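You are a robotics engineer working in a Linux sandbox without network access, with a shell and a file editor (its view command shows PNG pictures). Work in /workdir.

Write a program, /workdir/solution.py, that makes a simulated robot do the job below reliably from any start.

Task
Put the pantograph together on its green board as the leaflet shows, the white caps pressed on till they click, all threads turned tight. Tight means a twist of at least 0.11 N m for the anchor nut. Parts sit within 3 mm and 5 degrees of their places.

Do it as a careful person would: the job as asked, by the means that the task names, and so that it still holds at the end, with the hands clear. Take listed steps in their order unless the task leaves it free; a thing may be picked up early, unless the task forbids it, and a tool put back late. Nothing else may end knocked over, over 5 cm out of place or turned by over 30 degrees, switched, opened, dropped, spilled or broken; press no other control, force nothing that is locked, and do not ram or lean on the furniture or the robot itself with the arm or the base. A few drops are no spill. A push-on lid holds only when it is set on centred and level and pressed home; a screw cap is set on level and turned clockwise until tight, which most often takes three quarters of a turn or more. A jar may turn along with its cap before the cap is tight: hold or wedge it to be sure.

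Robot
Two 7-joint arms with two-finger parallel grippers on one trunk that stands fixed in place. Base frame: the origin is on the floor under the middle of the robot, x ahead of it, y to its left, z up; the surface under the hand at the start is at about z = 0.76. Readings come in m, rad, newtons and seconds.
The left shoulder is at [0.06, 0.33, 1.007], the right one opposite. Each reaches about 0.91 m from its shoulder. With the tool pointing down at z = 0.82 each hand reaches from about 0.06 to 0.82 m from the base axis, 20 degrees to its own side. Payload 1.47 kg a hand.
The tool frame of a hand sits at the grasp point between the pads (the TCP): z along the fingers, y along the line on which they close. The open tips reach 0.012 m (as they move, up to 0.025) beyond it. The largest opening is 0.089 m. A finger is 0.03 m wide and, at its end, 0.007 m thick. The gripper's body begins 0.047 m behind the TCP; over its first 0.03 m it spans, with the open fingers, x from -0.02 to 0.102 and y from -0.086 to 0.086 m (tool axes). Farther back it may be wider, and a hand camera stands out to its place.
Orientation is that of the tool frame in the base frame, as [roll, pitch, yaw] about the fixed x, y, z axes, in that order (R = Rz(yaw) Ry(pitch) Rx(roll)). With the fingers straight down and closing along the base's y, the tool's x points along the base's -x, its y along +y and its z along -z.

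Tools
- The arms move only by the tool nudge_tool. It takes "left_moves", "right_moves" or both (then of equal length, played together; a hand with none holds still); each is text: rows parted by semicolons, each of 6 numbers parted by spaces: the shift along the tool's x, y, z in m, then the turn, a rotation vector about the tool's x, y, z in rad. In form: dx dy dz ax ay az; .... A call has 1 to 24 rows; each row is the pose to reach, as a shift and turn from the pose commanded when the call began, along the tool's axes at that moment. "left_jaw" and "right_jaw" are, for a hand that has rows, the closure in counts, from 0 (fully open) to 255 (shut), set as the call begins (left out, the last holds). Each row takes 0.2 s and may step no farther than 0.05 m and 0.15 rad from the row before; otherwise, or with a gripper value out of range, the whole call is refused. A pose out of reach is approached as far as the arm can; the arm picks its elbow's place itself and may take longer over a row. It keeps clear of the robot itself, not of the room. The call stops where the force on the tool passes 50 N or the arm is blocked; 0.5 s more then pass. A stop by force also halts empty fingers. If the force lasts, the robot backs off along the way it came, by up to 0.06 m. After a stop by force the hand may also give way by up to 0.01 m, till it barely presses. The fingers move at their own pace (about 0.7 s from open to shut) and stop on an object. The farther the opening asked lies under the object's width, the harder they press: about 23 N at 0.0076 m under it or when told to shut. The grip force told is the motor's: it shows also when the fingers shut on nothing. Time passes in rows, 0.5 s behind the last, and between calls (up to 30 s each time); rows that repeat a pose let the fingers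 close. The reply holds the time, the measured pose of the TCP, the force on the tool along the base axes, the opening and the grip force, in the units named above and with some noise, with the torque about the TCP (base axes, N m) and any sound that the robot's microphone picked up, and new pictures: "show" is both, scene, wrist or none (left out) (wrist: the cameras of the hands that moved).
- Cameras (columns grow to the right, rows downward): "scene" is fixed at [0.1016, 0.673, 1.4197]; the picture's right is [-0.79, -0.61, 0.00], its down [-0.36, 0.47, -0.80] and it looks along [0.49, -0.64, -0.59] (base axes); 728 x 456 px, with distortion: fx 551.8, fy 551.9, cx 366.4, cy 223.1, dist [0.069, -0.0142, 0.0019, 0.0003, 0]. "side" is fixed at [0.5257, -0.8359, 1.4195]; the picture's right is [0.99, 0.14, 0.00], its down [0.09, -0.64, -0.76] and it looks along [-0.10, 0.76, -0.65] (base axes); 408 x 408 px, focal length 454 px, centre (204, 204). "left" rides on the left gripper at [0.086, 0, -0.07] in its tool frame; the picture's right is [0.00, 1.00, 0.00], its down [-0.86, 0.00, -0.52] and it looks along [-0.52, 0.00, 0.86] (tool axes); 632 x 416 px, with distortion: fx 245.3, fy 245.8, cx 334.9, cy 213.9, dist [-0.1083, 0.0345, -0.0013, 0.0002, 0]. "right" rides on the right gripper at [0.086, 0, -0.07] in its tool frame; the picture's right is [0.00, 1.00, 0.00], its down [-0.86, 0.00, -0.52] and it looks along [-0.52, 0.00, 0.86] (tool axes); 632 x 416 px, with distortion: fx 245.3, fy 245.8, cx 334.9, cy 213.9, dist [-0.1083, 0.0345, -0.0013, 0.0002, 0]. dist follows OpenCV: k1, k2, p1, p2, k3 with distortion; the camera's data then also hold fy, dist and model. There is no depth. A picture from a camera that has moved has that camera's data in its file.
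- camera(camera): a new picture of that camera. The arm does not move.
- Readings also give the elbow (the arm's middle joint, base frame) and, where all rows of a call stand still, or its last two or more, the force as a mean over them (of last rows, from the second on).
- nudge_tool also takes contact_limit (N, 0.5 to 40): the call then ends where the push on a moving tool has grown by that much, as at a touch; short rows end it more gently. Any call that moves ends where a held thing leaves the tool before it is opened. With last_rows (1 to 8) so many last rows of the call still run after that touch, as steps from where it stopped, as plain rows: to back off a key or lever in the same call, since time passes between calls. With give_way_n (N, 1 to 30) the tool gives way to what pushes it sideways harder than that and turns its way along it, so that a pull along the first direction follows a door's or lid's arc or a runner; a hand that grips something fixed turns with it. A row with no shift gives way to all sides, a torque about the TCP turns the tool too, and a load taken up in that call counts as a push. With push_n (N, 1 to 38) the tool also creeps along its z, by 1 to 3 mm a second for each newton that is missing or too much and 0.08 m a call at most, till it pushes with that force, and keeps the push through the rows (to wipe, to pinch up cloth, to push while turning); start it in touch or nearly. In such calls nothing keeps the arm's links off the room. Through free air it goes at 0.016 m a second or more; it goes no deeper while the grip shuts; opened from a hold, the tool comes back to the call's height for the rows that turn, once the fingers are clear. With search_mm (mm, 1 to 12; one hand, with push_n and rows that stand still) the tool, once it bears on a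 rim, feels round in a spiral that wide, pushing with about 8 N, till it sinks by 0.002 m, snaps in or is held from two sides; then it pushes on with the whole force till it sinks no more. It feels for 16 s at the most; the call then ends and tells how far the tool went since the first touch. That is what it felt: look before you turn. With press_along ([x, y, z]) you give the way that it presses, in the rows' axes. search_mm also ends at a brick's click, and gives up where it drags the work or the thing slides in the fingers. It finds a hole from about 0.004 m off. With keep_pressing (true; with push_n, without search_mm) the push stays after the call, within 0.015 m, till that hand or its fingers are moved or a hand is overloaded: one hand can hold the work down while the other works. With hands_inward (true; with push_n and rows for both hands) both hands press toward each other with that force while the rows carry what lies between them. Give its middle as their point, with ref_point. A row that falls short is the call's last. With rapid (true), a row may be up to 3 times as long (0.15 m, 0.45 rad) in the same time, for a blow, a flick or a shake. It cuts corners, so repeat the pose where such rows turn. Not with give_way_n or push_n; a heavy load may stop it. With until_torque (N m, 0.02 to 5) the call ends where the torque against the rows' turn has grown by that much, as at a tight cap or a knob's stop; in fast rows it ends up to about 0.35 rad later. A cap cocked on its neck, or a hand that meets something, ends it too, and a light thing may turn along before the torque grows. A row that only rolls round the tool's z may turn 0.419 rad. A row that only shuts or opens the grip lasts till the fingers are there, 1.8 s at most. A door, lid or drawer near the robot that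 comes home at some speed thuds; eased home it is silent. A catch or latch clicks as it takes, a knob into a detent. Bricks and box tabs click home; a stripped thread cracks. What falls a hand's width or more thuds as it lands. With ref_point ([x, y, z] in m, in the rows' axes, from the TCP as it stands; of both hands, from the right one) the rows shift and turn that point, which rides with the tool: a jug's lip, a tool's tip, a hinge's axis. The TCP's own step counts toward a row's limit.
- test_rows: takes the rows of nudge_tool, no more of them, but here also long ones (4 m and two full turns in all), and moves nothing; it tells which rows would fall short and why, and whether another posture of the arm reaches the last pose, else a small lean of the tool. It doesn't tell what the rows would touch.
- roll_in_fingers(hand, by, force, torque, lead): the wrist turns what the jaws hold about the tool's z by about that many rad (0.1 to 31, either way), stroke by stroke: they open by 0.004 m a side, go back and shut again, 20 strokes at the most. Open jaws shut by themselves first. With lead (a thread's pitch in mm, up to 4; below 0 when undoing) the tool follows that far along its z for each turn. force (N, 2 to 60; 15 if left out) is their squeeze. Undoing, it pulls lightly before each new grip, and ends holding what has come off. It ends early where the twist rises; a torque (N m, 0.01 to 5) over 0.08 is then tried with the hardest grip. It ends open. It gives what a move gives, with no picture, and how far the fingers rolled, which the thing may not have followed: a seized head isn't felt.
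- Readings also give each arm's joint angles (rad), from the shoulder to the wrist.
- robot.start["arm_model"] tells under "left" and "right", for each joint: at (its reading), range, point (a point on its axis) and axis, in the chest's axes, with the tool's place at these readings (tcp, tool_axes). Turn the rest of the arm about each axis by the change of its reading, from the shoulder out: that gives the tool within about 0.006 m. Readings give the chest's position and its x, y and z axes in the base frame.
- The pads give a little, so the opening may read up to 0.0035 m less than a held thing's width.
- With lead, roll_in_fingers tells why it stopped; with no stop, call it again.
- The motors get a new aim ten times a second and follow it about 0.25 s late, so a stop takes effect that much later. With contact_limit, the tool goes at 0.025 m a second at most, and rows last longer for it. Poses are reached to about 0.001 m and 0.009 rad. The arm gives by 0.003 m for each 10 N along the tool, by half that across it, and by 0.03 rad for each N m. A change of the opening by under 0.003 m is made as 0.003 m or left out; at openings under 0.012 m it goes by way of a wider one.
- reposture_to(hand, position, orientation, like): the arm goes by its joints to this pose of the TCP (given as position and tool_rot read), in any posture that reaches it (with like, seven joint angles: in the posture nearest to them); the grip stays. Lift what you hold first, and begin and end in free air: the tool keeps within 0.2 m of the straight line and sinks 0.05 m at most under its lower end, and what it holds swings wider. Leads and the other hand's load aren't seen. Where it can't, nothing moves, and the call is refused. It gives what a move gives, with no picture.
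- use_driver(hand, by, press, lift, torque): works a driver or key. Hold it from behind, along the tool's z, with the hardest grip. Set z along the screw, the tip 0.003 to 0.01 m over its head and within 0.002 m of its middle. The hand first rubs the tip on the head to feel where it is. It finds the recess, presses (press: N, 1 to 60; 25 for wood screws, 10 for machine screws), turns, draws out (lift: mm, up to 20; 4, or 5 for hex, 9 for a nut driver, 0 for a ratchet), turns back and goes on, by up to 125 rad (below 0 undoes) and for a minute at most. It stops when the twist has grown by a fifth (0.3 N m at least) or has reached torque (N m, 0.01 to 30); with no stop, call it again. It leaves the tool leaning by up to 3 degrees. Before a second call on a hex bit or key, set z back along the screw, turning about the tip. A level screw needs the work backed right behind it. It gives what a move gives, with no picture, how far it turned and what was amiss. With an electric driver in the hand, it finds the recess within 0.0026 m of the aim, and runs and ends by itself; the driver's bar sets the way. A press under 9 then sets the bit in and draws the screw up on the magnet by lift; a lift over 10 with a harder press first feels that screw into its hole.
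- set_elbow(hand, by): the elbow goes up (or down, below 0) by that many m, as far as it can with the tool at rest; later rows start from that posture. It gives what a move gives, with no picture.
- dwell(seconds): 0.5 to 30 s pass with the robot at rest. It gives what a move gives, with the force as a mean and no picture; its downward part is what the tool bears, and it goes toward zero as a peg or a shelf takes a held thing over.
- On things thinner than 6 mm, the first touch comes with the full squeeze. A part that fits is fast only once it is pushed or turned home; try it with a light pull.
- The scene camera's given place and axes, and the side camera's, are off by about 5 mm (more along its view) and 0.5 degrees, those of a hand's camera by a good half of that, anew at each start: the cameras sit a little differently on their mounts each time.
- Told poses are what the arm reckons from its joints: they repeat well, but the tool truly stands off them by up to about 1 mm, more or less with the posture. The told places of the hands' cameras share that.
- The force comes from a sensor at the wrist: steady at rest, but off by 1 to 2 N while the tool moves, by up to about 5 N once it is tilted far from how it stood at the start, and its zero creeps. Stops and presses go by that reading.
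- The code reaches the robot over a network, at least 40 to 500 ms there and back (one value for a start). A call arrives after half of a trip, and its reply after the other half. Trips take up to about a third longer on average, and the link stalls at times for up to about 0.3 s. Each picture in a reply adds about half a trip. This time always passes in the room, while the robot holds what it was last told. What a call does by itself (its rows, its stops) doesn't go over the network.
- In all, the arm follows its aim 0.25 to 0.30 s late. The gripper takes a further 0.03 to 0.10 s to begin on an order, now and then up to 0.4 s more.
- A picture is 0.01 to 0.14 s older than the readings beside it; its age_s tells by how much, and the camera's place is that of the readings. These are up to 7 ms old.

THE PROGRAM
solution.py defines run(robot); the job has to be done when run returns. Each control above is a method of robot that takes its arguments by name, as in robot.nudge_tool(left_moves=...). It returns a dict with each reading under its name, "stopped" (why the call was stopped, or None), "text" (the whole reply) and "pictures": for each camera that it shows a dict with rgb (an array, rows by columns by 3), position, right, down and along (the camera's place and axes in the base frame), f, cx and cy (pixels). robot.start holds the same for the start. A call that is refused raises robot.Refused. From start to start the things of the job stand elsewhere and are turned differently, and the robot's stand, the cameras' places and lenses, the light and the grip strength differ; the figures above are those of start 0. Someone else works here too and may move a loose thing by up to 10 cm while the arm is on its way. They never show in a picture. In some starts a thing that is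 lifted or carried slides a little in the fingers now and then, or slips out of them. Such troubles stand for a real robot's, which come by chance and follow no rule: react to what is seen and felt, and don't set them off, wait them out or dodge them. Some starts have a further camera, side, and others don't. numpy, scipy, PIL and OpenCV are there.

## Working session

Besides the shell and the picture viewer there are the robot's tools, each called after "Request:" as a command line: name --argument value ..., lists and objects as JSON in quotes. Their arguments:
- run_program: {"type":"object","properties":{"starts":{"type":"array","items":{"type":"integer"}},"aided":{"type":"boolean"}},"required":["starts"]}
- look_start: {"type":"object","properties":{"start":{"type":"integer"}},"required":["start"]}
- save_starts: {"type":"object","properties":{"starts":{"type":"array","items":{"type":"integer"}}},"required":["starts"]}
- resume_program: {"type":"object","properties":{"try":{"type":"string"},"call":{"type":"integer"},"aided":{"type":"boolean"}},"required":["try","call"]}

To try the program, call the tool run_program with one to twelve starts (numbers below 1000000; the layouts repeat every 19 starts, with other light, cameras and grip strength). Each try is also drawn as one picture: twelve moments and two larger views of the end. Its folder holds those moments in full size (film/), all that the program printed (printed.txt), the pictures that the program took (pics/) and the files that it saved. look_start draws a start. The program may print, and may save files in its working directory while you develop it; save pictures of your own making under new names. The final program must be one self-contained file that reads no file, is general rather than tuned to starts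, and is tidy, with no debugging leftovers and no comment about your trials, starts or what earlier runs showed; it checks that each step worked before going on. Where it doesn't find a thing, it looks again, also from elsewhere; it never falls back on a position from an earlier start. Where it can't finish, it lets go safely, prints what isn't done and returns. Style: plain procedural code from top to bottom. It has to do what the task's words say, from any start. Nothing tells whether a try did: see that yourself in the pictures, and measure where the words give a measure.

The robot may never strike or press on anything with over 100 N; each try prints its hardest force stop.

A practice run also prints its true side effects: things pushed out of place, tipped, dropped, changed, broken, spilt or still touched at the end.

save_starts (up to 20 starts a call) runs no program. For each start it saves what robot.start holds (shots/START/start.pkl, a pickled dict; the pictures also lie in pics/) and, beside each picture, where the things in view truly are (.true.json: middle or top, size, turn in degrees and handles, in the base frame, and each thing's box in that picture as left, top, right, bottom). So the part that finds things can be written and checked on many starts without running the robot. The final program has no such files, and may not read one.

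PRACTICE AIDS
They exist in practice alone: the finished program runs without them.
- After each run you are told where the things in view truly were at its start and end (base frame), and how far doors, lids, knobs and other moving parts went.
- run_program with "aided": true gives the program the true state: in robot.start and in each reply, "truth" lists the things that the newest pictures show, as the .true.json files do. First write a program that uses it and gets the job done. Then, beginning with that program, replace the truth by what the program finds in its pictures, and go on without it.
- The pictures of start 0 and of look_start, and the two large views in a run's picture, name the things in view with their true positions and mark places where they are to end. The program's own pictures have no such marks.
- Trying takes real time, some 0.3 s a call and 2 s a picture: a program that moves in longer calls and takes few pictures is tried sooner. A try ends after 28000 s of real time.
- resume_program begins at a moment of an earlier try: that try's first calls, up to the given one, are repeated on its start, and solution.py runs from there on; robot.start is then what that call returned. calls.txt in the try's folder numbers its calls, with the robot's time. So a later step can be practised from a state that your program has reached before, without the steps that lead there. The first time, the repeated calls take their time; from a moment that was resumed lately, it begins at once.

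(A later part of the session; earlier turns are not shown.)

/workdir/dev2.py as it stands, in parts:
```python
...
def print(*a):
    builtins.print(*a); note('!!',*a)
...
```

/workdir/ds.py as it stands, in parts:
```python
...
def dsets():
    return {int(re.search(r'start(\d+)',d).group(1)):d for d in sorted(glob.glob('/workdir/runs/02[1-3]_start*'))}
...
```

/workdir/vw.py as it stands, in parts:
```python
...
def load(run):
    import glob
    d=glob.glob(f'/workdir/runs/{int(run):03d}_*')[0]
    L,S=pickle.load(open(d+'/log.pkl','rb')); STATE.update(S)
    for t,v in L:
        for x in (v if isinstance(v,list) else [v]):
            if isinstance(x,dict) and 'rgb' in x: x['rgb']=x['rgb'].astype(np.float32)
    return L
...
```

```bash
cd /workdir && cat src/50_parts.py src/55_find.py
```

```text
# ---------------------------------------------------------------- the shapes of the small parts

# Each is a stack of cylinders (from, to, radius) up its axis, from the middle of the widest one.
SHAPES = {kind: np.array(stack) * MM for kind, stack in {
    "foot": [(-7, 7, 11), (7, 25, 2.4)],
    "tracer": [(-7, 7, 11), (7, 25, 2.4)],
    "cap": [(-6.5, 6.5, 9)],
    "nut": [(-3.5, 3.5, 11), (-8.5, -3.5, 6)],
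    "ring": [(-5.5, 5.5, 13)],
    "holder": [(-8, 8, 7), (-19, -8, 2.4), (-22.5, -19, 1.8), (-25, -22.5, 0.6), (8, 23, 2.8)]}.items()}
BORES = {"cap": [(-6.5 * MM, 2.4 * MM)], "nut": [(-8.5 * MM, 2.2 * MM), (3.5 * MM, 2.2 * MM)],
         "ring": [(-5.5 * MM, 2.7 * MM), (5.5 * MM, 2.7 * MM)]}
ARM_HOLES = {"long": np.linspace(-103.1, 103.1, 7) * MM, "short": np.linspace(-51.55, 51.55, 3) * MM}
ARM_HALF = {"long": np.array([113.1, 8, 2.5]) * MM, "short": np.array([61.55, 8, 2.5]) * MM}


def ray_hits(shape, points, rays, nearest):
    """Whether rays, in a part's own frame, pass through it beyond that distance."""
    a = rays[..., 0] ** 2 + rays[..., 1] ** 2 + 1e-12
    b = points[..., 0] * rays[..., 0] + points[..., 1] * rays[..., 1]
    c = points[..., 0] ** 2 + points[..., 1] ** 2
    climb = np.where(np.abs(rays[..., 2]) < 1e-9, 1e-9, rays[..., 2])
    hit = False
    for low, high, radius in shape:
        root = np.sqrt(np.maximum(b * b - a * (c - radius ** 2), 0))
        ends = (low - points[..., 2]) / climb, (high - points[..., 2]) / climb
        enter = np.maximum(np.maximum((-b - root) / a, np.minimum(*ends)), nearest)
        hit = hit | (np.minimum((-b + root) / a, np.maximum(*ends)) > enter)
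    return hit


def part_contour(kind, base, axis, eye, spacing=1.5 * MM):
    """The edges of a part seen from the eye, for one pose or an array of poses.
    Returns points, tangents, outward directions, which are in sight and which are outline."""
    shape = SHAPES[kind]
    along = dot(eye - base, axis)[..., None]
    towards = eye - base - along * axis
    across = length(towards)[..., None]
    frame = np.stack([unit(towards), cross(axis, unit(towards)), axis], -2)
    zero = 0 * across
    rims = [(z, radius, side) for low, high, radius in shape for z, side in ((low, -1), (high, 1))
            if not any(z in other[:2] and other[2] > radius for other in shape)]
    pieces = []
    for z, radius, side in rims + [(z, radius, 0) for z, radius in BORES.get(kind, [])]:
        count = int(2 * np.pi * radius / spacing / 2) * 2 + 2
        out = flat(zero + (np.arange(count) + 0.5) * 2 * np.pi / count)
        pieces.append((radius * out + UP * z, cross(UP, out), out + UP * side))
    for low, high, radius in shape:
        heights = np.arange(low + spacing / 2, high, spacing)
        for side in (-1, 1):
            out = flat(side * np.arccos(np.minimum(radius / (across + 1e-9), 1)) + 0 * heights)
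            pieces.append((radius * out + UP * heights[:, None], UP + 0 * out, out))
    points, tangents, outwards = (np.concatenate(column, -2) for column in zip(*pieces))
    rays = unit(np.stack([across, zero, along], -1) - points)
    normals = unit(cross(tangents, rays))
    normals *= np.where(dot(normals, outwards) < 0, -1, 1)[..., None]
    visible = ~ray_hits(shape, points + 0.02 * MM * outwards, rays, 0.2 * MM)
    outline = visible & ~ray_hits(shape, points + 0.7 * MM * normals, rays, -1.0)
    return base[..., None, :] + points @ frame, tangents @ frame, normals @ frame, visible, outline


def find_any_edges(view, points, tangents, outwards, reach):
    """Like find_edges, for edges whose colours aren't known; the nearer of two equal ones wins."""
    lines, normals, size, in_sight = across_contour(view, points, tangents, outwards, reach + 1)
    values = np.maximum(sample(view["rgb"], lines, cv2.INTER_CUBIC), 1)
    steps, light_steps = (length(v[:, 2:] - v[:, :-2]) for v in (values, values ** 1.9))
    away = np.linspace(-1, 1, steps.shape[1])
    summit = light_steps >= ndimage.maximum_filter1d(light_steps, 3, axis=1)
    index = (np.sqrt(steps) * summit * (1 - 0.6 * away ** 2))[:, 1:-1].argmax(1) + 1
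    offset, _ = peak(light_steps * (np.abs(np.arange(steps.shape[1]) - index[:, None]) <= 1))
    strength = steps[np.arange(len(index)), index]
    trust = np.clip(strength / 12, 0, 1) * (strength > 3) * (np.abs(offset) < reach)
    return points[in_sight], normals[in_sight], (offset * size)[in_sight], size[in_sight], trust[in_sight]


def arm_contour(kind, eye):
    """The outline and the holes of a wooden arm, in its own frame like the eye."""
    half, parts = ARM_HALF[kind], []
    for run, first, second in ((0, 1, 2), (1, 2, 0), (2, 0, 1)):
        along = np.eye(3)[run] * (half[run] - 1.5 * MM)
        for a, b in product((-1, 1), repeat=2):
            out = a * np.eye(3)[first] + b * np.eye(3)[second]
            if (a * eye[first] > half[first]) != (b * eye[second] > half[second]):
                parts.append(line_contour(out * half - along, out * half + along, out, [-0.8, 0.25, 0.35],
                                          (32, 8, 2)[run]))
    for x in ARM_HOLES[kind]:
        hole = np.array([x, 0, half[2] * np.sign(eye[2])])
        if abs(unit(eye - hole)[2]) > 0.25:
            parts.append(circle_contour(hole, 2.75 * MM, [0.75, 0.65, 0], 14))
    return join(parts)


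def edges_of(kind, pose, view, reach, floor=0.0):
    """A part's edges matched to a view, but for those that are sunk under the floor."""
    origin, axes = pose
    if kind in ARM_HOLES:
        return find_edges(view, placed(arm_contour(kind, (view["place"] - origin) @ axes), *pose), reach)
    points, tangents, outwards, visible, _ = part_contour(kind, origin, axes[:, 2], view["place"], MM)
    visible &= points[:, 2] > floor
    return find_any_edges(view, points[visible], tangents[visible], outwards[visible], reach)


def fit_pose(kind, pose, views, spread, frame=np.eye(3), reaches=(4, 3, 2, 2), floor=0.0):
    """Refine a part's pose on its edges. The spread tells how far it may be off, along and about
    the frame's axes; a seventh unknown takes up the blur that swells or shrinks an outline.
    Returns the pose and the share of its edges that are in place."""
    origin, axes = pose
    prior = np.eye(7)
    prior[:6, :6] = np.kron(np.eye(2), frame.T)
    prior /= np.r_[spread, 0.3 * MM][:, None]
    for reach in reaches:
        points, normals, offsets, size, trust = join(edges_of(kind, (origin, axes), view, reach, floor)
                                                     for view in views)
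        drift = np.r_[origin - pose[0], turn_of(axes @ pose[1].T), 0]
        rows, weights = np.c_[normals, cross(points - origin, normals), np.ones(len(size))], trust / (0.8 * size)
        step, _, _ = robust_step(rows, offsets, weights, prior, -prior @ drift, 0.5 * reach)
        origin, axes = origin + step[:3], turn(step[3:6]) @ axes
    in_place = trust / (1 + ((offsets - rows @ step) / size) ** 2)
    return (origin, axes), in_place.sum() / max(len(trust), 30)


# ---------------------------------------------------------------- finding the parts

def disc(radius):
    """A round kernel; the radius is in cells."""
    size = np.arange(-int(radius), int(radius) + 1)
    return (np.hypot(size[:, None], size) <= radius).astype(np.float32)


def upright(axis):
    """The frame whose z is this axis."""
    return turn(swing(UP, axis))


def tilt_of(pose):
    return np.arccos(np.clip(pose[1][2, 2], -1, 1))


def depth_below(kind, axes):
    """How far the lowest point of a small part with this axis lies under its middle."""
    rise = axes[..., 2]
    return np.max([radius * np.sqrt(np.maximum(1 - rise ** 2, 0)) - end * rise
                   for low, high, radius in SHAPES[kind] for end in (low, high)], 0)


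def body_colour(kind):
    """Black and white both glint and shade, so outlines go by their common grey."""
    return "grey" if COLOUR_OF[kind] in ("black", "white") else COLOUR_OF[kind]


def spot_blobs(views, colour, middle, half):
    """Middles of round patches of a colour on the table that the views agree on, the clearest first."""
    cell = 1.5 * MM
    inner = disc(6.5 * MM / cell)
    rim = disc(21 * MM / cell) - np.pad(disc(15.5 * MM / cell), 4)
    grids = np.array([plane_grid(middle, half, TABLE_Z + z * MM, cell) for z in (7, 12, 17, 22)])
    votes = colour_votes(views, colour, grids)
    filled, around = (np.array([cv2.filter2D(layer, -1, kernel / kernel.sum()) for layer in votes])
                      for kernel in (inner, rim))
    ground = sum(colour_votes(views, name, grids[0]) for name in ("mat", "board", "yellow", "lattice"))
    scores = (filled - 0.7 * around) * (filled > 0.55) * (cv2.filter2D(ground, -1, rim / rim.sum()) > 0.4)
    tops = (scores >= ndimage.maximum_filter(scores, (7, 13, 13))) & (scores > (0.42 if colour == "yellow" else 0.55))
    blobs = []
    for point in grids[tops][np.argsort(-scores[tops])]:
        if all(length((point - other)[:2]) > 14 * MM for other in blobs):
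            blobs.append(point)
    return blobs


def edge_maps(view):
    """For eight directions, how strong an edge that runs that way is near each pixel, from 0 to 1."""
    if "edges" not in view:
        gx, gy = (cv2.Sobel(view["rgb"], -1, k, 1 - k, scale=0.125) for k in (1, 0))
        xx, xy, yy = dot(gx, gx), dot(gx, gy), dot(gy, gy)
        size = np.sqrt(xx + yy)
        across = [(xx * s * s - 2 * xy * s * c + yy * c * c) / (size ** 2 + 1e-3) for c, s, _ in flat(np.arange(8) * np.pi / 8)]
        view["edges"] = np.array([cv2.GaussianBlur(share ** 2 * size / (size + 5), (0, 0), 0.8) for share in across], np.float32)
    return view["edges"]


def inner_points(kind):
    """Points inside a small part with the colour that each shows and its weight."""
    low, high, radius = SHAPES[kind][0]
    rim = flat(np.arange(8) * np.pi / 4) * (radius - 2 * MM)
    pieces = [(np.r_[rim + UP * (low + 2 * MM), rim + UP * (high - 2 * MM)], body_colour(kind), 0.5)]
    return pieces + [(UP * np.linspace(start + 2 * MM, end - 2 * MM, 4)[:, None], "grey", 0.2)
                     for start, end, thickness in SHAPES[kind] if 2 * MM < thickness < 3 * MM]


@lru_cache
def frames_all_round(count):
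    """The upright frame, and so many more with their z spread evenly over all directions."""
    index = np.arange(count) + 0.5
    rise = 1 - 2 * index / max(count, 1)
    axes = flat(index * 2.39996) * np.sqrt(1 - rise ** 2)[:, None] + UP * rise[:, None]
    return np.array([upright(axis) for axis in (UP, *axes)])


def resting_poses(kind, middle, views, count):
    """The likeliest distinct poses of a small part resting on the ground near a middle; the first is upright."""
    frames = frames_all_round(300 * (count > 1))
    axes = frames[:, :, 2]
    origins = middle * [1, 1, 0] + UP * (LEVELS[1] + depth_below(kind, axes))[:, None]
    shifts = np.array([plane_grid([0, 0], 7.5 * MM, z - LEVELS[1], 1.5 * MM) for z in LEVELS]).reshape(-1, 3)
    scores = np.zeros((len(axes), len(shifts)))
    for view in views:
        height, width = view["clear"].shape
        steps = project(view, origins[0] + shifts)[0] - project(view, origins[0])[0]
        steps = steps.round().astype(int) @ [1, width]

        def gather(maps, points, layers, weights):
            pixels = project(view, points)[0].round().astype(int)
            weights = weights * seen_at(view, view["clear"], points)[1] / weights.sum(1, keepdims=True)
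            cells = (layers * height * width + pixels @ [1, width])[..., None] + steps
            return np.einsum("aps,ap->as", maps.take(cells, mode="clip") - 0.35, weights.astype(np.float32))

        points, tangents, _, visible, _ = part_contour(kind, origins, axes, view["place"], 4 * MM)
        run = project(view, points + tangents * MM)[0] - project(view, points)[0]
        scores += gather(edge_maps(view), points, np.round(bearing(run) * 8 / np.pi).astype(int) % 8, visible)
        for points, colour, weight in inner_points(kind):
            points = origins[:, None] + points @ frames.transpose(0, 2, 1)
            scores += weight * gather(colour_map(view, colour), points, 0, np.ones(points.shape[:2]))
    poses = []
    for _ in range(count):
        way = scores.max(1).argmax() if poses else 0
        poses.append((origins[way] + shifts[scores[way].argmax()], frames[way]))
        scores[axes @ axes[way] > 0.97] = -np.inf
    return poses


def likeness(kind, pose, edges, views):
    """How surely a small part lies in this pose: its edges are in place, its colour fills its
    outline and ends there, and it rests on something."""
    origin, axes = pose
    fill = spill = 0.0
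    for view in views:
        points, _, outwards, _, outline = part_contour(kind, origin, axes[:, 2], view["place"], 2 * MM)
        body = outline & (length(cross(points - origin, axes[:, 2])) > 5 * MM)
        points, outwards = points[body], outwards[body]
        inside = np.r_[points - 2.5 * MM * outwards, (points + origin) / 2]
        fill += np.mean(np.multiply(*seen_at(view, colour_map(view, COLOUR_OF[kind]), inside)))
        spill += np.mean(seen_at(view, colour_map(view, body_colour(kind)), points + 3 * MM * outwards)[0])
    gap = np.abs(origin[2] - depth_below(kind, axes[:, 2]) - LEVELS).min()
    return edges + 0.5 * (fill - spill) / (len(views) + 0.5) - min(0.15, 0.03 * max(0, gap / MM - 1.5))


def settle(kind, middle, views, count):
    """The pose of a small part of this kind near this middle that fits the views best, and how well."""
    fits = [fit_pose(kind, pose, views, [3 * MM] * 3 + [0.2] * 3, reaches=(3, 3, 2, 2))
            for pose in resting_poses(kind, middle, views, count)]
    return max(((pose, likeness(kind, pose, edges, views)) for pose, edges in fits), key=lambda fit: fit[1])


def settle_arm(kind, pose, views):
    """The pose of an arm near this one, flat or on its edge, that fits the views best, and how well."""
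    axes = turn(UP * bearing(pose[1][:, 0])) @ turn([0, -np.arcsin(pose[1][2, 0]), 0])
    return max((fit_pose(kind, (pose[0], axes @ turn([roll, 0, 0])), views, [5 * MM] * 3 + [0.1, 0.1, 0.1],
                         reaches=(6, 5, 4, 3, 2, 2)) for roll in (0, np.pi / 2)), key=lambda fit: fit[1])


def covers(kind, pose, points, margin):
    """Whether points lie over or under an arm."""
    return (np.abs((points - pose[0]) @ turn(UP * bearing(pose[1][:, 0]))) < ARM_HALF[kind] + margin)[..., :2].all(-1)


def spot_arms(views, middle, half):
    """The arms that lie loose round this middle, from the colour of their wood."""
    cell = 2.5 * MM
    grids = np.array([plane_grid(middle, half, TABLE_Z + z * MM, cell) for z in (10, 18, 26, 34)])
    votes = colour_votes(views, "wood", grids)
    evidence, arms = votes.max(0), []
    for step in STATE["done"]:
        if STEPS[step][0] in ARM_HALF:
            evidence[covers(STEPS[step][0], seat(step), grids[0], 5 * MM)] = 0.15
    for kind in ["long"] * still_wanted("long") + ["short"] * still_wanted("short"):
        score, index, yaw = best_rectangle(evidence, cell, ARM_HALF[kind][:2], 6 * MM)
        pose = grids[0][index], turn(UP * yaw)
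        layer = votes[:, covers(kind, pose, grids[0], 0)].sum(1).argmax()
        pose, edges = settle_arm(kind, (grids[layer][index] - UP * 2.5 * MM, pose[1]), views)
        note('  arm', kind, pose[0], score, edges)  #D
        if score > 0.25 and edges > 0.45:
            arms.append({"kind": kind, "pose": pose, "score": edges + score})
            evidence[covers(kind, pose, grids[0], 5 * MM)] = 0.15
    return arms


def fine_edges(kind, pose, views):
    """How far the views bear out the details that tell a part's ends apart: its bore or its boss."""
    points, _, offsets, size, trust = join(edges_of(kind, pose, view, 2) for view in views)
    fine = length(cross(points - pose[0], pose[1][:, 2])) < SHAPES[kind][0][2] - MM
    return (trust / (1 + (offsets / size) ** 2) - 0.4)[fine].sum()


def dark_point(pose, views):
    """How clearly the views show the holder's lead, a thin dark line, at the lower end of this pose."""
    along, across, total = np.arange(22.5, 26.1, 0.5)[:, None] * MM, np.arange(-3.5, 3.6, 0.25)[:, None, None] * MM, 0.0
    for view in views:
        side = unit(cross(pose[1][:, 2], pose[0] - view["place"]))
        rgb, in_sight = seen_at(view, view["rgb"], pose[0] - along * pose[1][:, 2] + across * side)
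        light = np.log(rgb.sum(-1) + 20).mean(1)
        total += (np.minimum(light[:-16], light[16:]) - light[8:-8]).max() * in_sight.all()
    return total


def right_way_round(kind, pose, views):
    ways = pose, (pose[0], pose[1] * [1, -1, -1])
    if kind == "ring":
        return max(ways, key=lambda way: way[1][2, 2])
    if kind == "holder":
        note('  ends', kind, [dark_point(way, views) for way in ways])  #D
        ways = [max(ways, key=lambda way: dark_point(way, views))]
    if kind in ("foot", "tracer"):
        return pose
    fits = [fit_pose(kind, way, views, [2 * MM] * 3 + [0.1] * 3, reaches=(3, 2, 2))[0] for way in ways]
    note('  ends', kind, [fine_edges(kind, way, views) for way in fits])  #D
    return max(fits, key=lambda way: fine_edges(kind, way, views))


def identify(colour, middle, views, count):
    """The small part of this colour that best explains the views near this middle, of so many poses tried."""
    views = [view for view in views if seen_at(view, view["clear"], middle[None])[1][0]]
    parts = [{"kind": None, "pose": (middle, np.eye(3)), "score": 0.0}]
    for kind in SHAPES:
        if body_colour(kind) == colour and len(views) > 1:
            pose, score = settle(kind, middle, views, count)
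            parts.append({"kind": kind, "pose": pose, "score": score})
    return max(parts, key=lambda part: part["score"])
```

```bash
cd /workdir && cat dev2.py tmp_stop.py; echo ----; cat ds.py; echo ----; cat rl.py; echo ----; cat why.py; echo ---; cat nt.sh; cat ed.py; ls runs; df -h /workdir | tail -1
```

```text
import pickle,time,cProfile,pstats,io
np.set_printoptions(precision=3,suppress=True,linewidth=200)
LOG=[];RAW=[];CALLS=[]
def fmt(x):
    if isinstance(x,(float,np.floating)): return '%.2f'%x
    if isinstance(x,np.ndarray): return str(np.round(x,3 if np.abs(x).max()<1.2 and x.size==3 and abs(x.flat[2]-0.78)<0.05 else 1).tolist()).replace(', ',' ')
    if isinstance(x,list): return '['+' '.join(map(fmt,x))+']'
    return str(x)
import builtins
NOTES=open('notes.txt','w')
def note(*a): builtins.print(' '.join(map(fmt,a)),'#%d c%d'%(len(RAW),len(CALLS)),file=NOTES,flush=True)
def print(*a):
    builtins.print(*a); note('!!',*a)
def keep(tag,x): LOG.append((tag,len(RAW),x))
_last_view=last_view
def last_view(hand):
    v=_last_view(hand)
    p=dict(STATE['reply']['pictures'][hand]); p['rgb']=cv2.imencode('.png',p['rgb'])[1]
    RAW.append(dict(hand=hand,width=v['width'],picture=p,truth=STATE['reply'].get('truth'),t=STATE['reply']['time_s'],board=STATE.get('board'),done=list(STATE['done']),held=STATE['held'] and dict(STATE['held']),call=len(CALLS),loose=[dict(p) for p in STATE['loose']]))
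    return v
class Proxy:
    def __init__(s,r): s.r=r; s.start=r.start; s.Refused=r.Refused
    def __getattr__(s,n):
        def f(**k):
            rep=getattr(s.r,n)(**k)
            CALLS.append((n,k,{a:b for a,b in rep.items() if a not in('pictures','truth')},dict(STATE['aim'])))
            return rep
        return f
_run=run
PROFILE=False
def run(robot):
    t=time.process_time(); w=time.time(); pr=cProfile.Profile(time.process_time) if PROFILE else None
    try:
        if pr: pr.enable()
        _run(Proxy(robot))
    finally:
        if pr:
            pr.disable(); s=io.StringIO(); pstats.Stats(pr,stream=s).sort_stats('cumulative').print_stats(70); open('prof.txt','w').write(s.getvalue())
        print('cpu',round(time.process_time()-t),'wall',round(time.time()-w),'sim',STATE['reply']['time_s'],'pictures',len(RAW),'calls',len(CALLS))
        pickle.dump((LOG,RAW,{k:v for k,v in STATE.items() if k not in('robot','reply')},CALLS),open('log.pkl','wb'))
SETBACKS=[]
_survey=survey
def survey():
    SETBACKS.append(1)
    if len(SETBACKS)>6: raise SystemError('too many surveys')
    return _survey()
----
from off import *
import glob,re,sys,time
def dsets():
    return {int(re.search(r'start(\d+)',d).group(1)):d for d in sorted(glob.glob('/workdir/runs/02[1-3]_start*'))}
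def dload(start,tags=None,hand=None):
    L,S=pickle.load(open(dsets()[start]+'/log.pkl','rb')); STATE.clear(); STATE.update(S); L=dict(L)
    V=[]
    for r in L['raw']:
        t=r['tag'] if isinstance(r['tag'],str) else r['tag'][0]
        if (tags and t not in tags) or (hand and r['hand']!=hand): continue
        p=dict(r['picture']); p['rgb']=cv2.imdecode(p['rgb'],1)
        v=make_view(p,r['hand'],r['width']); v['tag']=r['tag']; v['truth']=r['truth']; V.append(v)
    if hand:
        STATE['board']=L['board '+hand]; STATE['tint']={}
        C=[]
        for r in L['raw']:
            if r['tag']=='cal' and r['hand']==hand:
                p=dict(r['picture']); p['rgb']=cv2.imdecode(p['rgb'],1); C.append(make_view(p,hand,r['width']))
        measure_tint(C); L['cal']=C
    return V,L
NAME={'pivot foot':'foot','tracer foot':'tracer','pivot cap':'cap','anchor nut':'nut','ring weight':'ring','lead holder':'holder','long arm':'long','short arm':'short'}
def truths(V):
    T=[]
    for v in V:
        for t in v['truth'] or []:
            if t['name'] in NAME and not any(u['kind']==NAME[t['name']] and length(u['c']-t['centre'])<0.004 for u in T):
                T.append(dict(kind=NAME[t['name']],c=np.array(t['centre']),tilt=t['tilt'],yaw=t['yaw']))
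    return T
from vw import overlay
----
from vw import *
import glob,time,os
NAME={'pivot foot':'foot','tracer foot':'tracer','pivot cap':'cap','anchor nut':'nut','ring weight':'ring','lead holder':'holder','long arm':'long','short arm':'short','setting board':'board'}
class Run:
    def __init__(s,run,start=None):
        s.dir=[d for d in sorted(glob.glob('/workdir/runs/%03d_*'%run)) if start is None or d.endswith('start%d'%start)][0]
        s.LOG,s.RAW,s.ST,s.CALLS=pickle.load(open(s.dir+'/log.pkl','rb')); s.use()
        s.lines=open(s.dir+('/notes.txt' if os.path.exists(s.dir+'/notes.txt') else '/printed.txt')).read().split('\n')
    def use(s,n=None):
        STATE.clear(); STATE.update(s.ST)
        if n:
            r=s.RAW[n-1]; STATE.update(board=r['board'],done=list(r['done']),held=r['held']); STATE['reply']=s.CALLS[r['call']-1][2]
            if 'loose' in r: STATE['loose']=r['loose']
    def view(s,n):
        r=s.RAW[n-1]; p=dict(r['picture']); p['rgb']=cv2.imdecode(p['rgb'],1); v=make_view(p,r['hand'],r['width']); v['truth']=r['truth']; v['n']=n; return v
    def truth(s,n,kind,near=None):
        T=[t for t in s.RAW[n-1]['truth'] or [] if NAME.get(t['name'])==kind]
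        if near is not None: T=sorted(T,key=lambda t:length(np.array(t['centre'])-near))
        return T[0] if T else None
    def marks(s,pat):
        import re
        return [(int(re.search(r'#(\d+) c',l).group(1)),l) for l in s.lines if re.search(pat,l) and '#' in l]
def board_overlay(v,scale=2,reach=3):
    im=cv2.resize(pic(v,0.6),None,fx=scale,fy=scale,interpolation=cv2.INTER_CUBIC)
    P,N,off,size,found=find_edges(v,board_contour(v),reach)
    px=project(v,P)[0]
    for p,o,s,f in zip(px,off,size,found):
        cv2.circle(im,tuple(((p+0.5)*scale-0.5).round().astype(int)),1,(255,0,255) if f and abs(o/s)<0.8 else (0,255,255) if f else (0,0,255),-1)
    return np.ascontiguousarray(im[::-1,::-1])
----
from rl import *
from x2 import hmap
def state_at(R,n):
    """state just after picture n's inspect"""
    R.use(min(n+1,len(R.RAW))); STATE['shunned']=[]; STATE['held']=None
    sv=[x for t,m,x in R.LOG if t=='survey' and m<=n][-1]; STATE['table']=sv['table'].copy()
def part_near(kind,p): return min([q for q in STATE['loose'] if q['kind']==kind],key=lambda q:length(q['pose'][0]-p))
def local_map(p,r=90,s=2):
    H=np.pad(relief()[0],r); c=cells(np.array(p)); return hmap(H[c[0]:c[0]+2*r,c[1]:c[1]+2*r],s)
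def show(plan):
    if not plan: print(None); return
    st=compose(plan['start'],invert(plan['hold']))
    print(plan['hand'],round(plan['cost'],2),plan['hold'][0]*1000,'lean',np.degrees(np.arcsin(st[1][2,:2])).round(),np.degrees(np.arcsin(plan['end tool'][1][2,0])).round(),'head',np.degrees(bearing(st[1][:,0])).round(),np.degrees(bearing(plan['end tool'][1][:,0])).round(),plan['end'][0],np.degrees([bearing(plan['end'][1][:,2]),tilt_of(plan['end'])]).round(),'drop',round(plan['drop']*1000,1))
def stances(part,choices,hand,k=4):
    maps=relief(without=part); w=grip_width(part['kind'],part['pose']); out=[]
    for cost,hold in holds(part['kind'],w):
        st=best_stance(hand,choices,hold,w,maps,20)
        if st:
            out.append((round(cost+st[0],2),np.round(hold[0]*1000,1).tolist(),np.degrees(np.arcsin(st[2][1][2,:2])).round().tolist()))
    print(hand,len(out),sorted(out)[:k])
---
# nt.sh RUN START [from-pattern] : condensed notes
f=$(ls -d runs/$(printf %03d $1)_start$2)/notes.txt
grep -v "^   board\|^   in hand\|blobs\|^   level\|^  arm\|^hover\|^gripped\|^  ends cap\|rolled None" $f | sed -n "/${3:-.}/,\$p" | cut -c1-${4:-170} | sed -E 's/ c[0-9]+$//; s/\[\[([^]]*)\] \[\1\]\]/[\1]/; s/ \[0\.[0-9]+( 0\.[0-9]+)+\] #/ #/' | awk '/^   touch/{printf "%s",$0; gsub(/.*/,""); t=1; next} {print}' | sed -E 's/\] \[[^]]*\] #[0-9]+   eased ([-0-9.]+) \[[^]]*\]/] eased \1/'
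def sub(f,a,b,n=1):
    s=open('/workdir/src/'+f).read(); assert a in s,(f,a); assert n==0 or s.count(a)==1,('many',f,a); open('/workdir/src/'+f,'w').write(s.replace(a,b))
def between(f,start,end,new):
    s=open('/workdir/src/'+f).read(); i=s.index(start); j=s.index(end,i) if end else len(s); open('/workdir/src/'+f,'w').write(s[:i]+new+s[j:])
002_start0
004_start0
005_start0
006_start0
007_start19
008_start19
009_start6
010_start6
011_start6
012_start6
013_start25
014_start25
015_start25
016_start25
017_start25
018_start25
019_start25
020_start25
021_start38
021_start52
022_start39
022_start40
022_start41
022_start42
022_start43
022_start44
022_start45
022_start46
022_start47
022_start48
022_start49
022_start50
023_start51
023_start53
023_start54
023_start55
023_start56
024_start50
025_start25
026_start25
027_start25
027_start6
028_start0
028_start1
028_start3
028_start5
029_start0
029_start12
029_start2
029_start4
029_start5
029_start9
/dev/vda        252G  5.4G   76G   7% /
```

```bash
cd /workdir && cat off.py vw.py x2.py | head -80; python3 - <<'E'
from ds import *
from collections import Counter
for st in (43,):
    L,S=pickle.load(open(dsets()[st]+'/log.pkl','rb')); L=dict(L)
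    print(L.keys(), S.keys())
    print([(r['tag'] if isinstance(r['tag'],str) else r['tag'][:2],r['hand']) for r in L['raw']])
    print(L['raw'][20]['truth'][:3])
E
```

```text
import subprocess,pickle,numpy as np,cv2
subprocess.run(['python3','-c',"import glob;open('/workdir/core.py','w').write(''.join(open(f).read() for f in sorted(glob.glob('/workdir/src/*.py'))))"])
from core import *
import core
from show import tile
np.set_printoptions(precision=2,suppress=True,linewidth=170)
def init(st):
    STATE.clear()
    a=np.arctan2(0.5170,0.8560); s,c=np.sin(a),np.cos(a)
    STATE.update(reply=st,arm={h:read_arm(st,h) for h in HANDS},mount={h:np.zeros(6) for h in HANDS},table=0.76,done=set(),
      camera={h:(CAMERA_AT,np.array([[0,1,0],[-c,0,-s],[-s,0,c]])) for h in HANDS})
def pic(view,gamma=0.7):
    return np.ascontiguousarray((255*(np.clip(view['rgb'],0,255)[:,:,::-1]/255.)**gamma).astype(np.uint8))
import sys
from off import *
def load(run):
    import glob
    d=glob.glob(f'/workdir/runs/{int(run):03d}_*')[0]
    L,S=pickle.load(open(d+'/log.pkl','rb')); STATE.update(S)
    for t,v in L:
        for x in (v if isinstance(v,list) else [v]):
            if isinstance(x,dict) and 'rgb' in x: x['rgb']=x['rgb'].astype(np.float32)
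    return L
def crop(v,box=(235,100,435,300),s=2):
    return cv2.resize(pic(v)[box[1]:box[3],box[0]:box[2]][::-1,::-1],None,fx=s,fy=s,interpolation=cv2.INTER_CUBIC)
if __name__=='__main__':
    L=load(sys.argv[1]); 
    if len(sys.argv)<3: print([(i,t) for i,(t,v) in enumerate(L)])
    else:
        idx=eval(sys.argv[2]); box=eval(sys.argv[3]) if len(sys.argv)>3 else (235,100,435,300); s=float(sys.argv[4]) if len(sys.argv)>4 else 2
        tile([crop(L[i][1],box,s) for i in idx],'v/a.png',int(1600/((box[2]-box[0])*s)),[f'{i} {L[i][0]}' for i in idx])
def overlay(v,kind,pose,half=22,res=0.2,centre=None):
    c=pose[0] if centre is None else centre; d=unit(c-v['place']); r=v['axes'][0]*-1; r=unit(r-d*(r@d)); dn=np.cross(d,r)
    g=np.arange(-half,half,res)*MM
    im=pic({'rgb':sample(v['rgb'],project(v,c+g[None,:,None]*r+g[:,None,None]*dn)[0],cv2.INTER_CUBIC)},0.6)
    if kind is None: return im
    if kind in ARM_HOLES: P=placed(arm_contour(kind,(v['place']-pose[0])@pose[1]),*pose)[0]; vis=ol=np.ones(len(P),bool)
    else: P,T,O,vis,ol=part_contour(kind,pose[0],pose[1][:,2],v['place'])
    X=v['place']+(P-v['place'])*(length(c-v['place'])/((P-v['place'])@d))[:,None]-c
    for x,a,b in zip(X,vis,ol):
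        if a: cv2.circle(im,(int(round((x@r/MM+half)/res)),int(round((x@dn/MM+half)/res))),0,(255,0,255) if b else (255,255,0),-1)
    return im
from rl import *
import sys
def hmap(H,scale=2):
    im=np.clip((H-0.755)/0.06,0,1)**0.6*255
    im=cv2.applyColorMap(im.astype(np.uint8),cv2.COLORMAP_TURBO)[::-1,::-1]
    return cv2.resize(im,None,fx=scale,fy=scale,interpolation=cv2.INTER_NEAREST)
if __name__=='__main__':
    R=Run(27,6); R.use(210)
    H=relief()[0]
    for p in ([0.45,-0.25,0.773],[0.65,0.3,0.773],[0.55,0.3,0.773],[0.44,-0.21,0.77]): H[cells(np.array(p))]=0.7
    cv2.imwrite('v/a.png',hmap(H))
dict_keys(['raw', 'truth0', 'board right', 'board left']) dict_keys(['table', 'done', 'aim', 'tare', 'arm', 'camera', 'mount', 'room cameras', 'board', 'home', 'tag', 'last'])
[('cal', 'right'), ('cal', 'right'), ('cal', 'right'), ('cal', 'right'), ('cal', 'right'), ('cal', 'right'), ('cal', 'right'), ('cal', 'right'), ('survey', 'right'), ('survey', 'right'), ('survey', 'right'), ('survey', 'right'), ('survey', 'right'), (('near', 'tracer foot'), 'right'), (('near', 'pivot cap'), 'right'), (('near', 'anchor nut'), 'right'), (('near', 'anchor nut'), 'right'), (('near', 'anchor nut'), 'right'), (('near', 'pivot cap'), 'right'), (('near', 'ring weight'), 'right'), (('near', 'pivot foot'), 'right'), (('near', 'pivot foot'), 'right'), (('near', 'lead holder'), 'right'), (('near', 'lead holder'), 'right'), (('near', 'lead holder'), 'right'), (('near', 'pivot cap'), 'right'), (('near', 'pivot cap'), 'right'), (('near', 'pivot foot'), 'right'), (('near', 'pivot foot'), 'right'), (('near', 'pivot foot'), 'right'), ('cal', 'left'), ('cal', 'left'), ('cal', 'left'), ('cal', 'left'), ('cal', 'left'), ('cal', 'left'), ('cal', 'left'), ('cal', 'left'), ('survey', 'left'), ('survey',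 'left'), ('survey', 'left'), ('survey', 'left'), ('survey', 'left'), (('near', 'long arm'), 'left'), (('near', 'long arm'), 'left'), (('near', 'short arm'), 'left'), (('near', 'short arm'), 'left')]
[{'name': 'setting board', 'centre': [0.676, -0.02, 0.778], 'size': [0.32, 0.22, 0.037], 'yaw': -91.0, 'tilt': 0, 'foot_top_z': [0.76, 0.797]}, {'name': 'pivot foot', 'centre': [0.683, -0.245, 0.782], 'size': [0.022, 0.022, 0.032], 'yaw': 121.0, 'tilt': 0, 'foot_top_z': [0.766, 0.798]}, {'name': 'pivot foot', 'centre': [0.694, -0.394, 0.782], 'size': [0.022, 0.022, 0.032], 'yaw': -47.0, 'tilt': 0, 'foot_top_z': [0.766, 0.798]}]
```

```bash
cd /workdir && bash nt.sh 29 5 "PLAN arm 2" 200 | head -60
```

```text
PLAN arm 2 left 0.02 [0.0 0.0 19.5] 4.89 -39.68 0.00 629.50 #96
   touch [0.3 -0.2 18.1] eased 16.33 #100
   touch [0.6 -0.5 18.5] eased 16.32 #101
   touch [0.4 -1.2 17.9] eased 15.79 #102
   touch [0.9 0.1 18.0] eased 15.76 #103
   touch [0.7 -0.7 18.3] eased 16.29 #104
   touch [0.5 -0.0 18.5] eased 16.28 #105
   touch [0.3 -0.7 0.4] [-0.5 -0.2 0.9] #106check arm 2 [[-0.2 0.1 -0.2] [-0.1 0.1 0.1]] 0.53 0.78 0.84 #109
inspect long 0.91 [0.667 0.351 0.777] 0.35 #112
SET DOWN arm 3 left 2.22 [0.0 0.0 20.5] 0.00 [0.648 0.34 0.768] 0.00 2.70 #112
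inspect long 0.85 [0.648 0.34 0.773] 2.55 #117
!! arm 3: there is no way to take a long as it lies #117
survey board 0.82 [0.676 -0.018 0.772] #129
  found [[short [0.679 0.201 0.777] 1.34 1] [cap [0.619 -0.352 0.773] 1.18 0] [cap [0.82 -0.21 0.767] 1.17 0] [nut [0.581 -0.287 0.775] 1.16 0] [long [0.648 0.339 0.774] 1.42 2] [cap [0.787 -0.39 0.77
inspect long 0.86 [0.648 0.34 0.773] 2.57 #132
SET DOWN arm 3 left 1.71 [0.0 0.0 20.5] 0.00 [0.656 0.292 0.768] 0.00 2.70 #132
inspect long 0.81 [0.657 0.292 0.769] 0.87 #137
SET DOWN arm 3 left 1.88 [0.0 0.0 23.0] 0.00 [0.664 0.284 0.768] 0.00 0.20 #137
inspect long 0.87 [0.664 0.285 0.773] 2.71 #142
SET DOWN arm 3 left 1.93 [0.0 0.0 20.5] 0.00 [0.664 0.276 0.768] 0.00 3.10 #142
inspect long 0.87 [0.665 0.277 0.774] 10.24 #147
SET DOWN arm 3 left 2.36 [80.0 0.0 23.0] 0.00 [0.664 0.228 0.768] 0.00 0.23 #147
inspect long 0.84 [0.665 0.229 0.769] 0.25 #152
SET DOWN arm 3 left 2.85 [80.0 0.0 25.0] 0.00 [0.664 0.228 0.768] 0.00 0.00 #152
inspect long 0.84 [0.665 0.229 0.769] 0.31 #157
!! arm 3: there is no way to take a long as it lies #157
survey board 0.82 [0.676 -0.018 0.772] #170
  found [[short [0.679 0.201 0.777] 1.42 1] [cap [0.619 -0.351 0.773] 1.22 3] [cap [0.558 -0.358 0.773] 1.22 1] [nut [0.581 -0.287 0.774] 1.18 2] [cap [0.82 -0.209 0.767] 1.17 1] [ring [0.732 -0.271 0
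inspect long 0.82 [0.665 0.229 0.769] 0.20 #173
SET DOWN arm 3 left 2.52 [80.0 0.0 24.0] 0.00 [0.672 0.228 0.768] 0.00 0.00 #173
inspect long 0.85 [0.673 0.229 0.769] 0.27 #178
SET DOWN arm 3 left 2.65 [80.0 0.0 24.0] 0.00 [0.664 0.276 0.768] 0.00 0.00 #178
inspect long 0.84 [0.664 0.276 0.769] 0.70 #183
SET DOWN arm 3 left 1.94 [0.0 0.0 23.0] 0.00 [0.68 0.292 0.768] 0.00 0.20 #183
inspect long 0.86 [0.68 0.293 0.769] 0.21 #188
SET DOWN arm 3 left 2.52 [0.0 0.0 24.0] 0.00 [0.664 0.316 0.768] 0.00 0.00 #188
inspect long 0.83 [0.664 0.317 0.774] 2.36 #193
!! arm 3: there is no way to take a long as it lies #193
survey board 0.79 [0.676 -0.018 0.772] #207
  found [[short [0.679 0.201 0.777] 1.35 1] [nut [0.581 -0.287 0.775] 1.19 1] [cap [0.82 -0.209 0.767] 1.18 0] [cap [0.787 -0.39 0.773] 1.18 2] [cap [0.558 -0.358 0.773] 1.15 3] [cap [0.619 -0.352 0.7
inspect long 0.88 [0.664 0.316 0.774] 2.45 #210
PLAN arm 3 left 1.48 [28.2 0.0 32.2] 19.80 38.63 0.00 1323.60 #210
   touch [0.2 -0.2 11.3] eased -2.09 #214
check arm 3 [[-0.1 0.2 -0.2] [0.2 -0.1 0.2]] 0.57 0.82 0.81 #217
inspect short 0.89 [0.679 0.201 0.777] 0.74 #220
PLAN arm 4 left 0.04 [0.0 0.0 19.5] -0.02 38.52 0.00 1380.80 #220
   touch [0.4 -0.4 12.2] eased 10.03 #224
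   touch [-0.2 -0.2 12.3] #225   eased 9.87 [-0.3 -0.1 4.2] #225
   touch [0.7 0.3 11.7] #226   eased 9.46 [-0.3 0.1 4.3] #226
   touch [0.3 0.0 11.9] eased 9.52 #227
   touch [0.4 -0.7 12.1] #228   eased 9.61 [-0.2 -0.2 4.4] #228
   touch [0.5 -0.3 11.7] eased 9.59 #229
   touch [0.3 -0.1 12.3] #230   eased 9.35 [-0.8 0.6 4.6] #230
   eased 9.35 [0.1 0.0 4.2] #230
   touch [0.4 -0.6 12.0] eased 9.70 #231
   touch [0.5 -0.5 12.3] eased 9.74 #232
   touch [-0.1 -0.2 -0.9] [-0.6 0.3 2.6] #233check arm 4 [[0.1 0.3 -0.4] [0.3 0.1 0.3]] 0.79 0.78 0.85 #236
inspect cap 1.21 [0.82 -0.209 0.767] 1.46 #239
PLAN cap left right 0.91 [-9.5 0.0 22.0] 20.00 30.00 0.00 1516.30 #239
   touch [0.5 -0.1 5.5] eased -1.65 #243
```

```bash
cd /workdir && ls runs/029_start5 runs/029_start5/film | head -40; ls shots/5 shots/5/pics; python3 - <<'E'
import pickle,numpy as np,json,glob
for s in range(19):
    T=json.load(open(glob.glob(f'shots/{s}/pics/*scene.true.json')[0]))
    T=T if isinstance(T,list) else T.get('things',T)
    st=pickle.load(open(f'shots/{s}/start.pkl','rb'))
    b=[t for t in T if t['name']=='setting board']
    print(s,[ (t['centre'],t['yaw']) for t in b], np.round(st['chest position'],3), [ (t['name'],t['centre']) for t in T if 'mat' in t['name'] or 'tray' in t['name']])
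E
```

```text
runs/029_start5:
calls.txt
film
film.png
log.pkl
notes.txt
pics
printed.txt
solution.py

runs/029_start5/film:
00_0s.png
01_55s.png
02_94s.png
03_183s.png
04_263s.png
05_451s.png
06_625s.png
07_909s.png
08_1062s.png
09_1310s.png
10_1534s.png
11_1835s.png
shots/5:
pics
start.pkl

shots/5/pics:
000_left.json
000_left.png
000_left.true.json
000_right.json
000_right.png
000_right.true.json
000_scene.json
000_scene.png
000_scene.true.json
000_side.json
000_side.png
000_side.true.json
0 [([0.588, -0.025, 0.778], -91.0)] [0.    0.    1.007] []
1 [([0.581, -0.076, 0.778], -90.0)] [-0.     0.     1.007] []
2 [([0.495, -0.027, 0.778], -88.0)] [-0.    -0.     1.007] []
3 [([0.58, -0.08, 0.778], -90.0)] [-0.     0.     1.007] []
4 [([0.654, 0.027, 0.778], -89.0)] [-0.    -0.     1.007] []
5 [([0.676, -0.02, 0.778], -91.0)] [-0.     0.     1.007] []
6 [([0.534, 0.022, 0.778], -94.0)] [-0.    -0.     1.007] []
7 [([0.575, -0.07, 0.778], -92.0)] [0.    0.    1.007] []
8 [([0.529, -0.083, 0.778], -89.0)] [-0.    -0.     1.007] []
9 [([0.48, 0.067, 0.778], -88.0)] [ 0.    -0.     1.007] []
10 [([0.466, 0.069, 0.778], -93.0)] [-0.     0.     1.007] []
11 [([0.518, -0.022, 0.778], -88.0)] [ 0.    -0.     1.007] []
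12 [([0.443, 0.029, 0.778], -90.0)] [0.    0.    1.007] []
13 [([0.661, 0.071, 0.778], -86.0)] [0.    0.    1.007] []
14 [([0.68, 0.12, 0.778], -90.0)] [-0.     0.     1.007] []
15 [([0.514, 0.076, 0.778], -87.0)] [-0.     0.     1.007] []
16 [([0.61, 0.067, 0.778], -87.0)] [-0.    -0.     1.007] []
17 [([0.516, -0.024, 0.778], -88.0)] [-0.     0.     1.007] []
18 [([0.648, -0.033, 0.778], 85.0)] [ 0.    -0.     1.007] []
```

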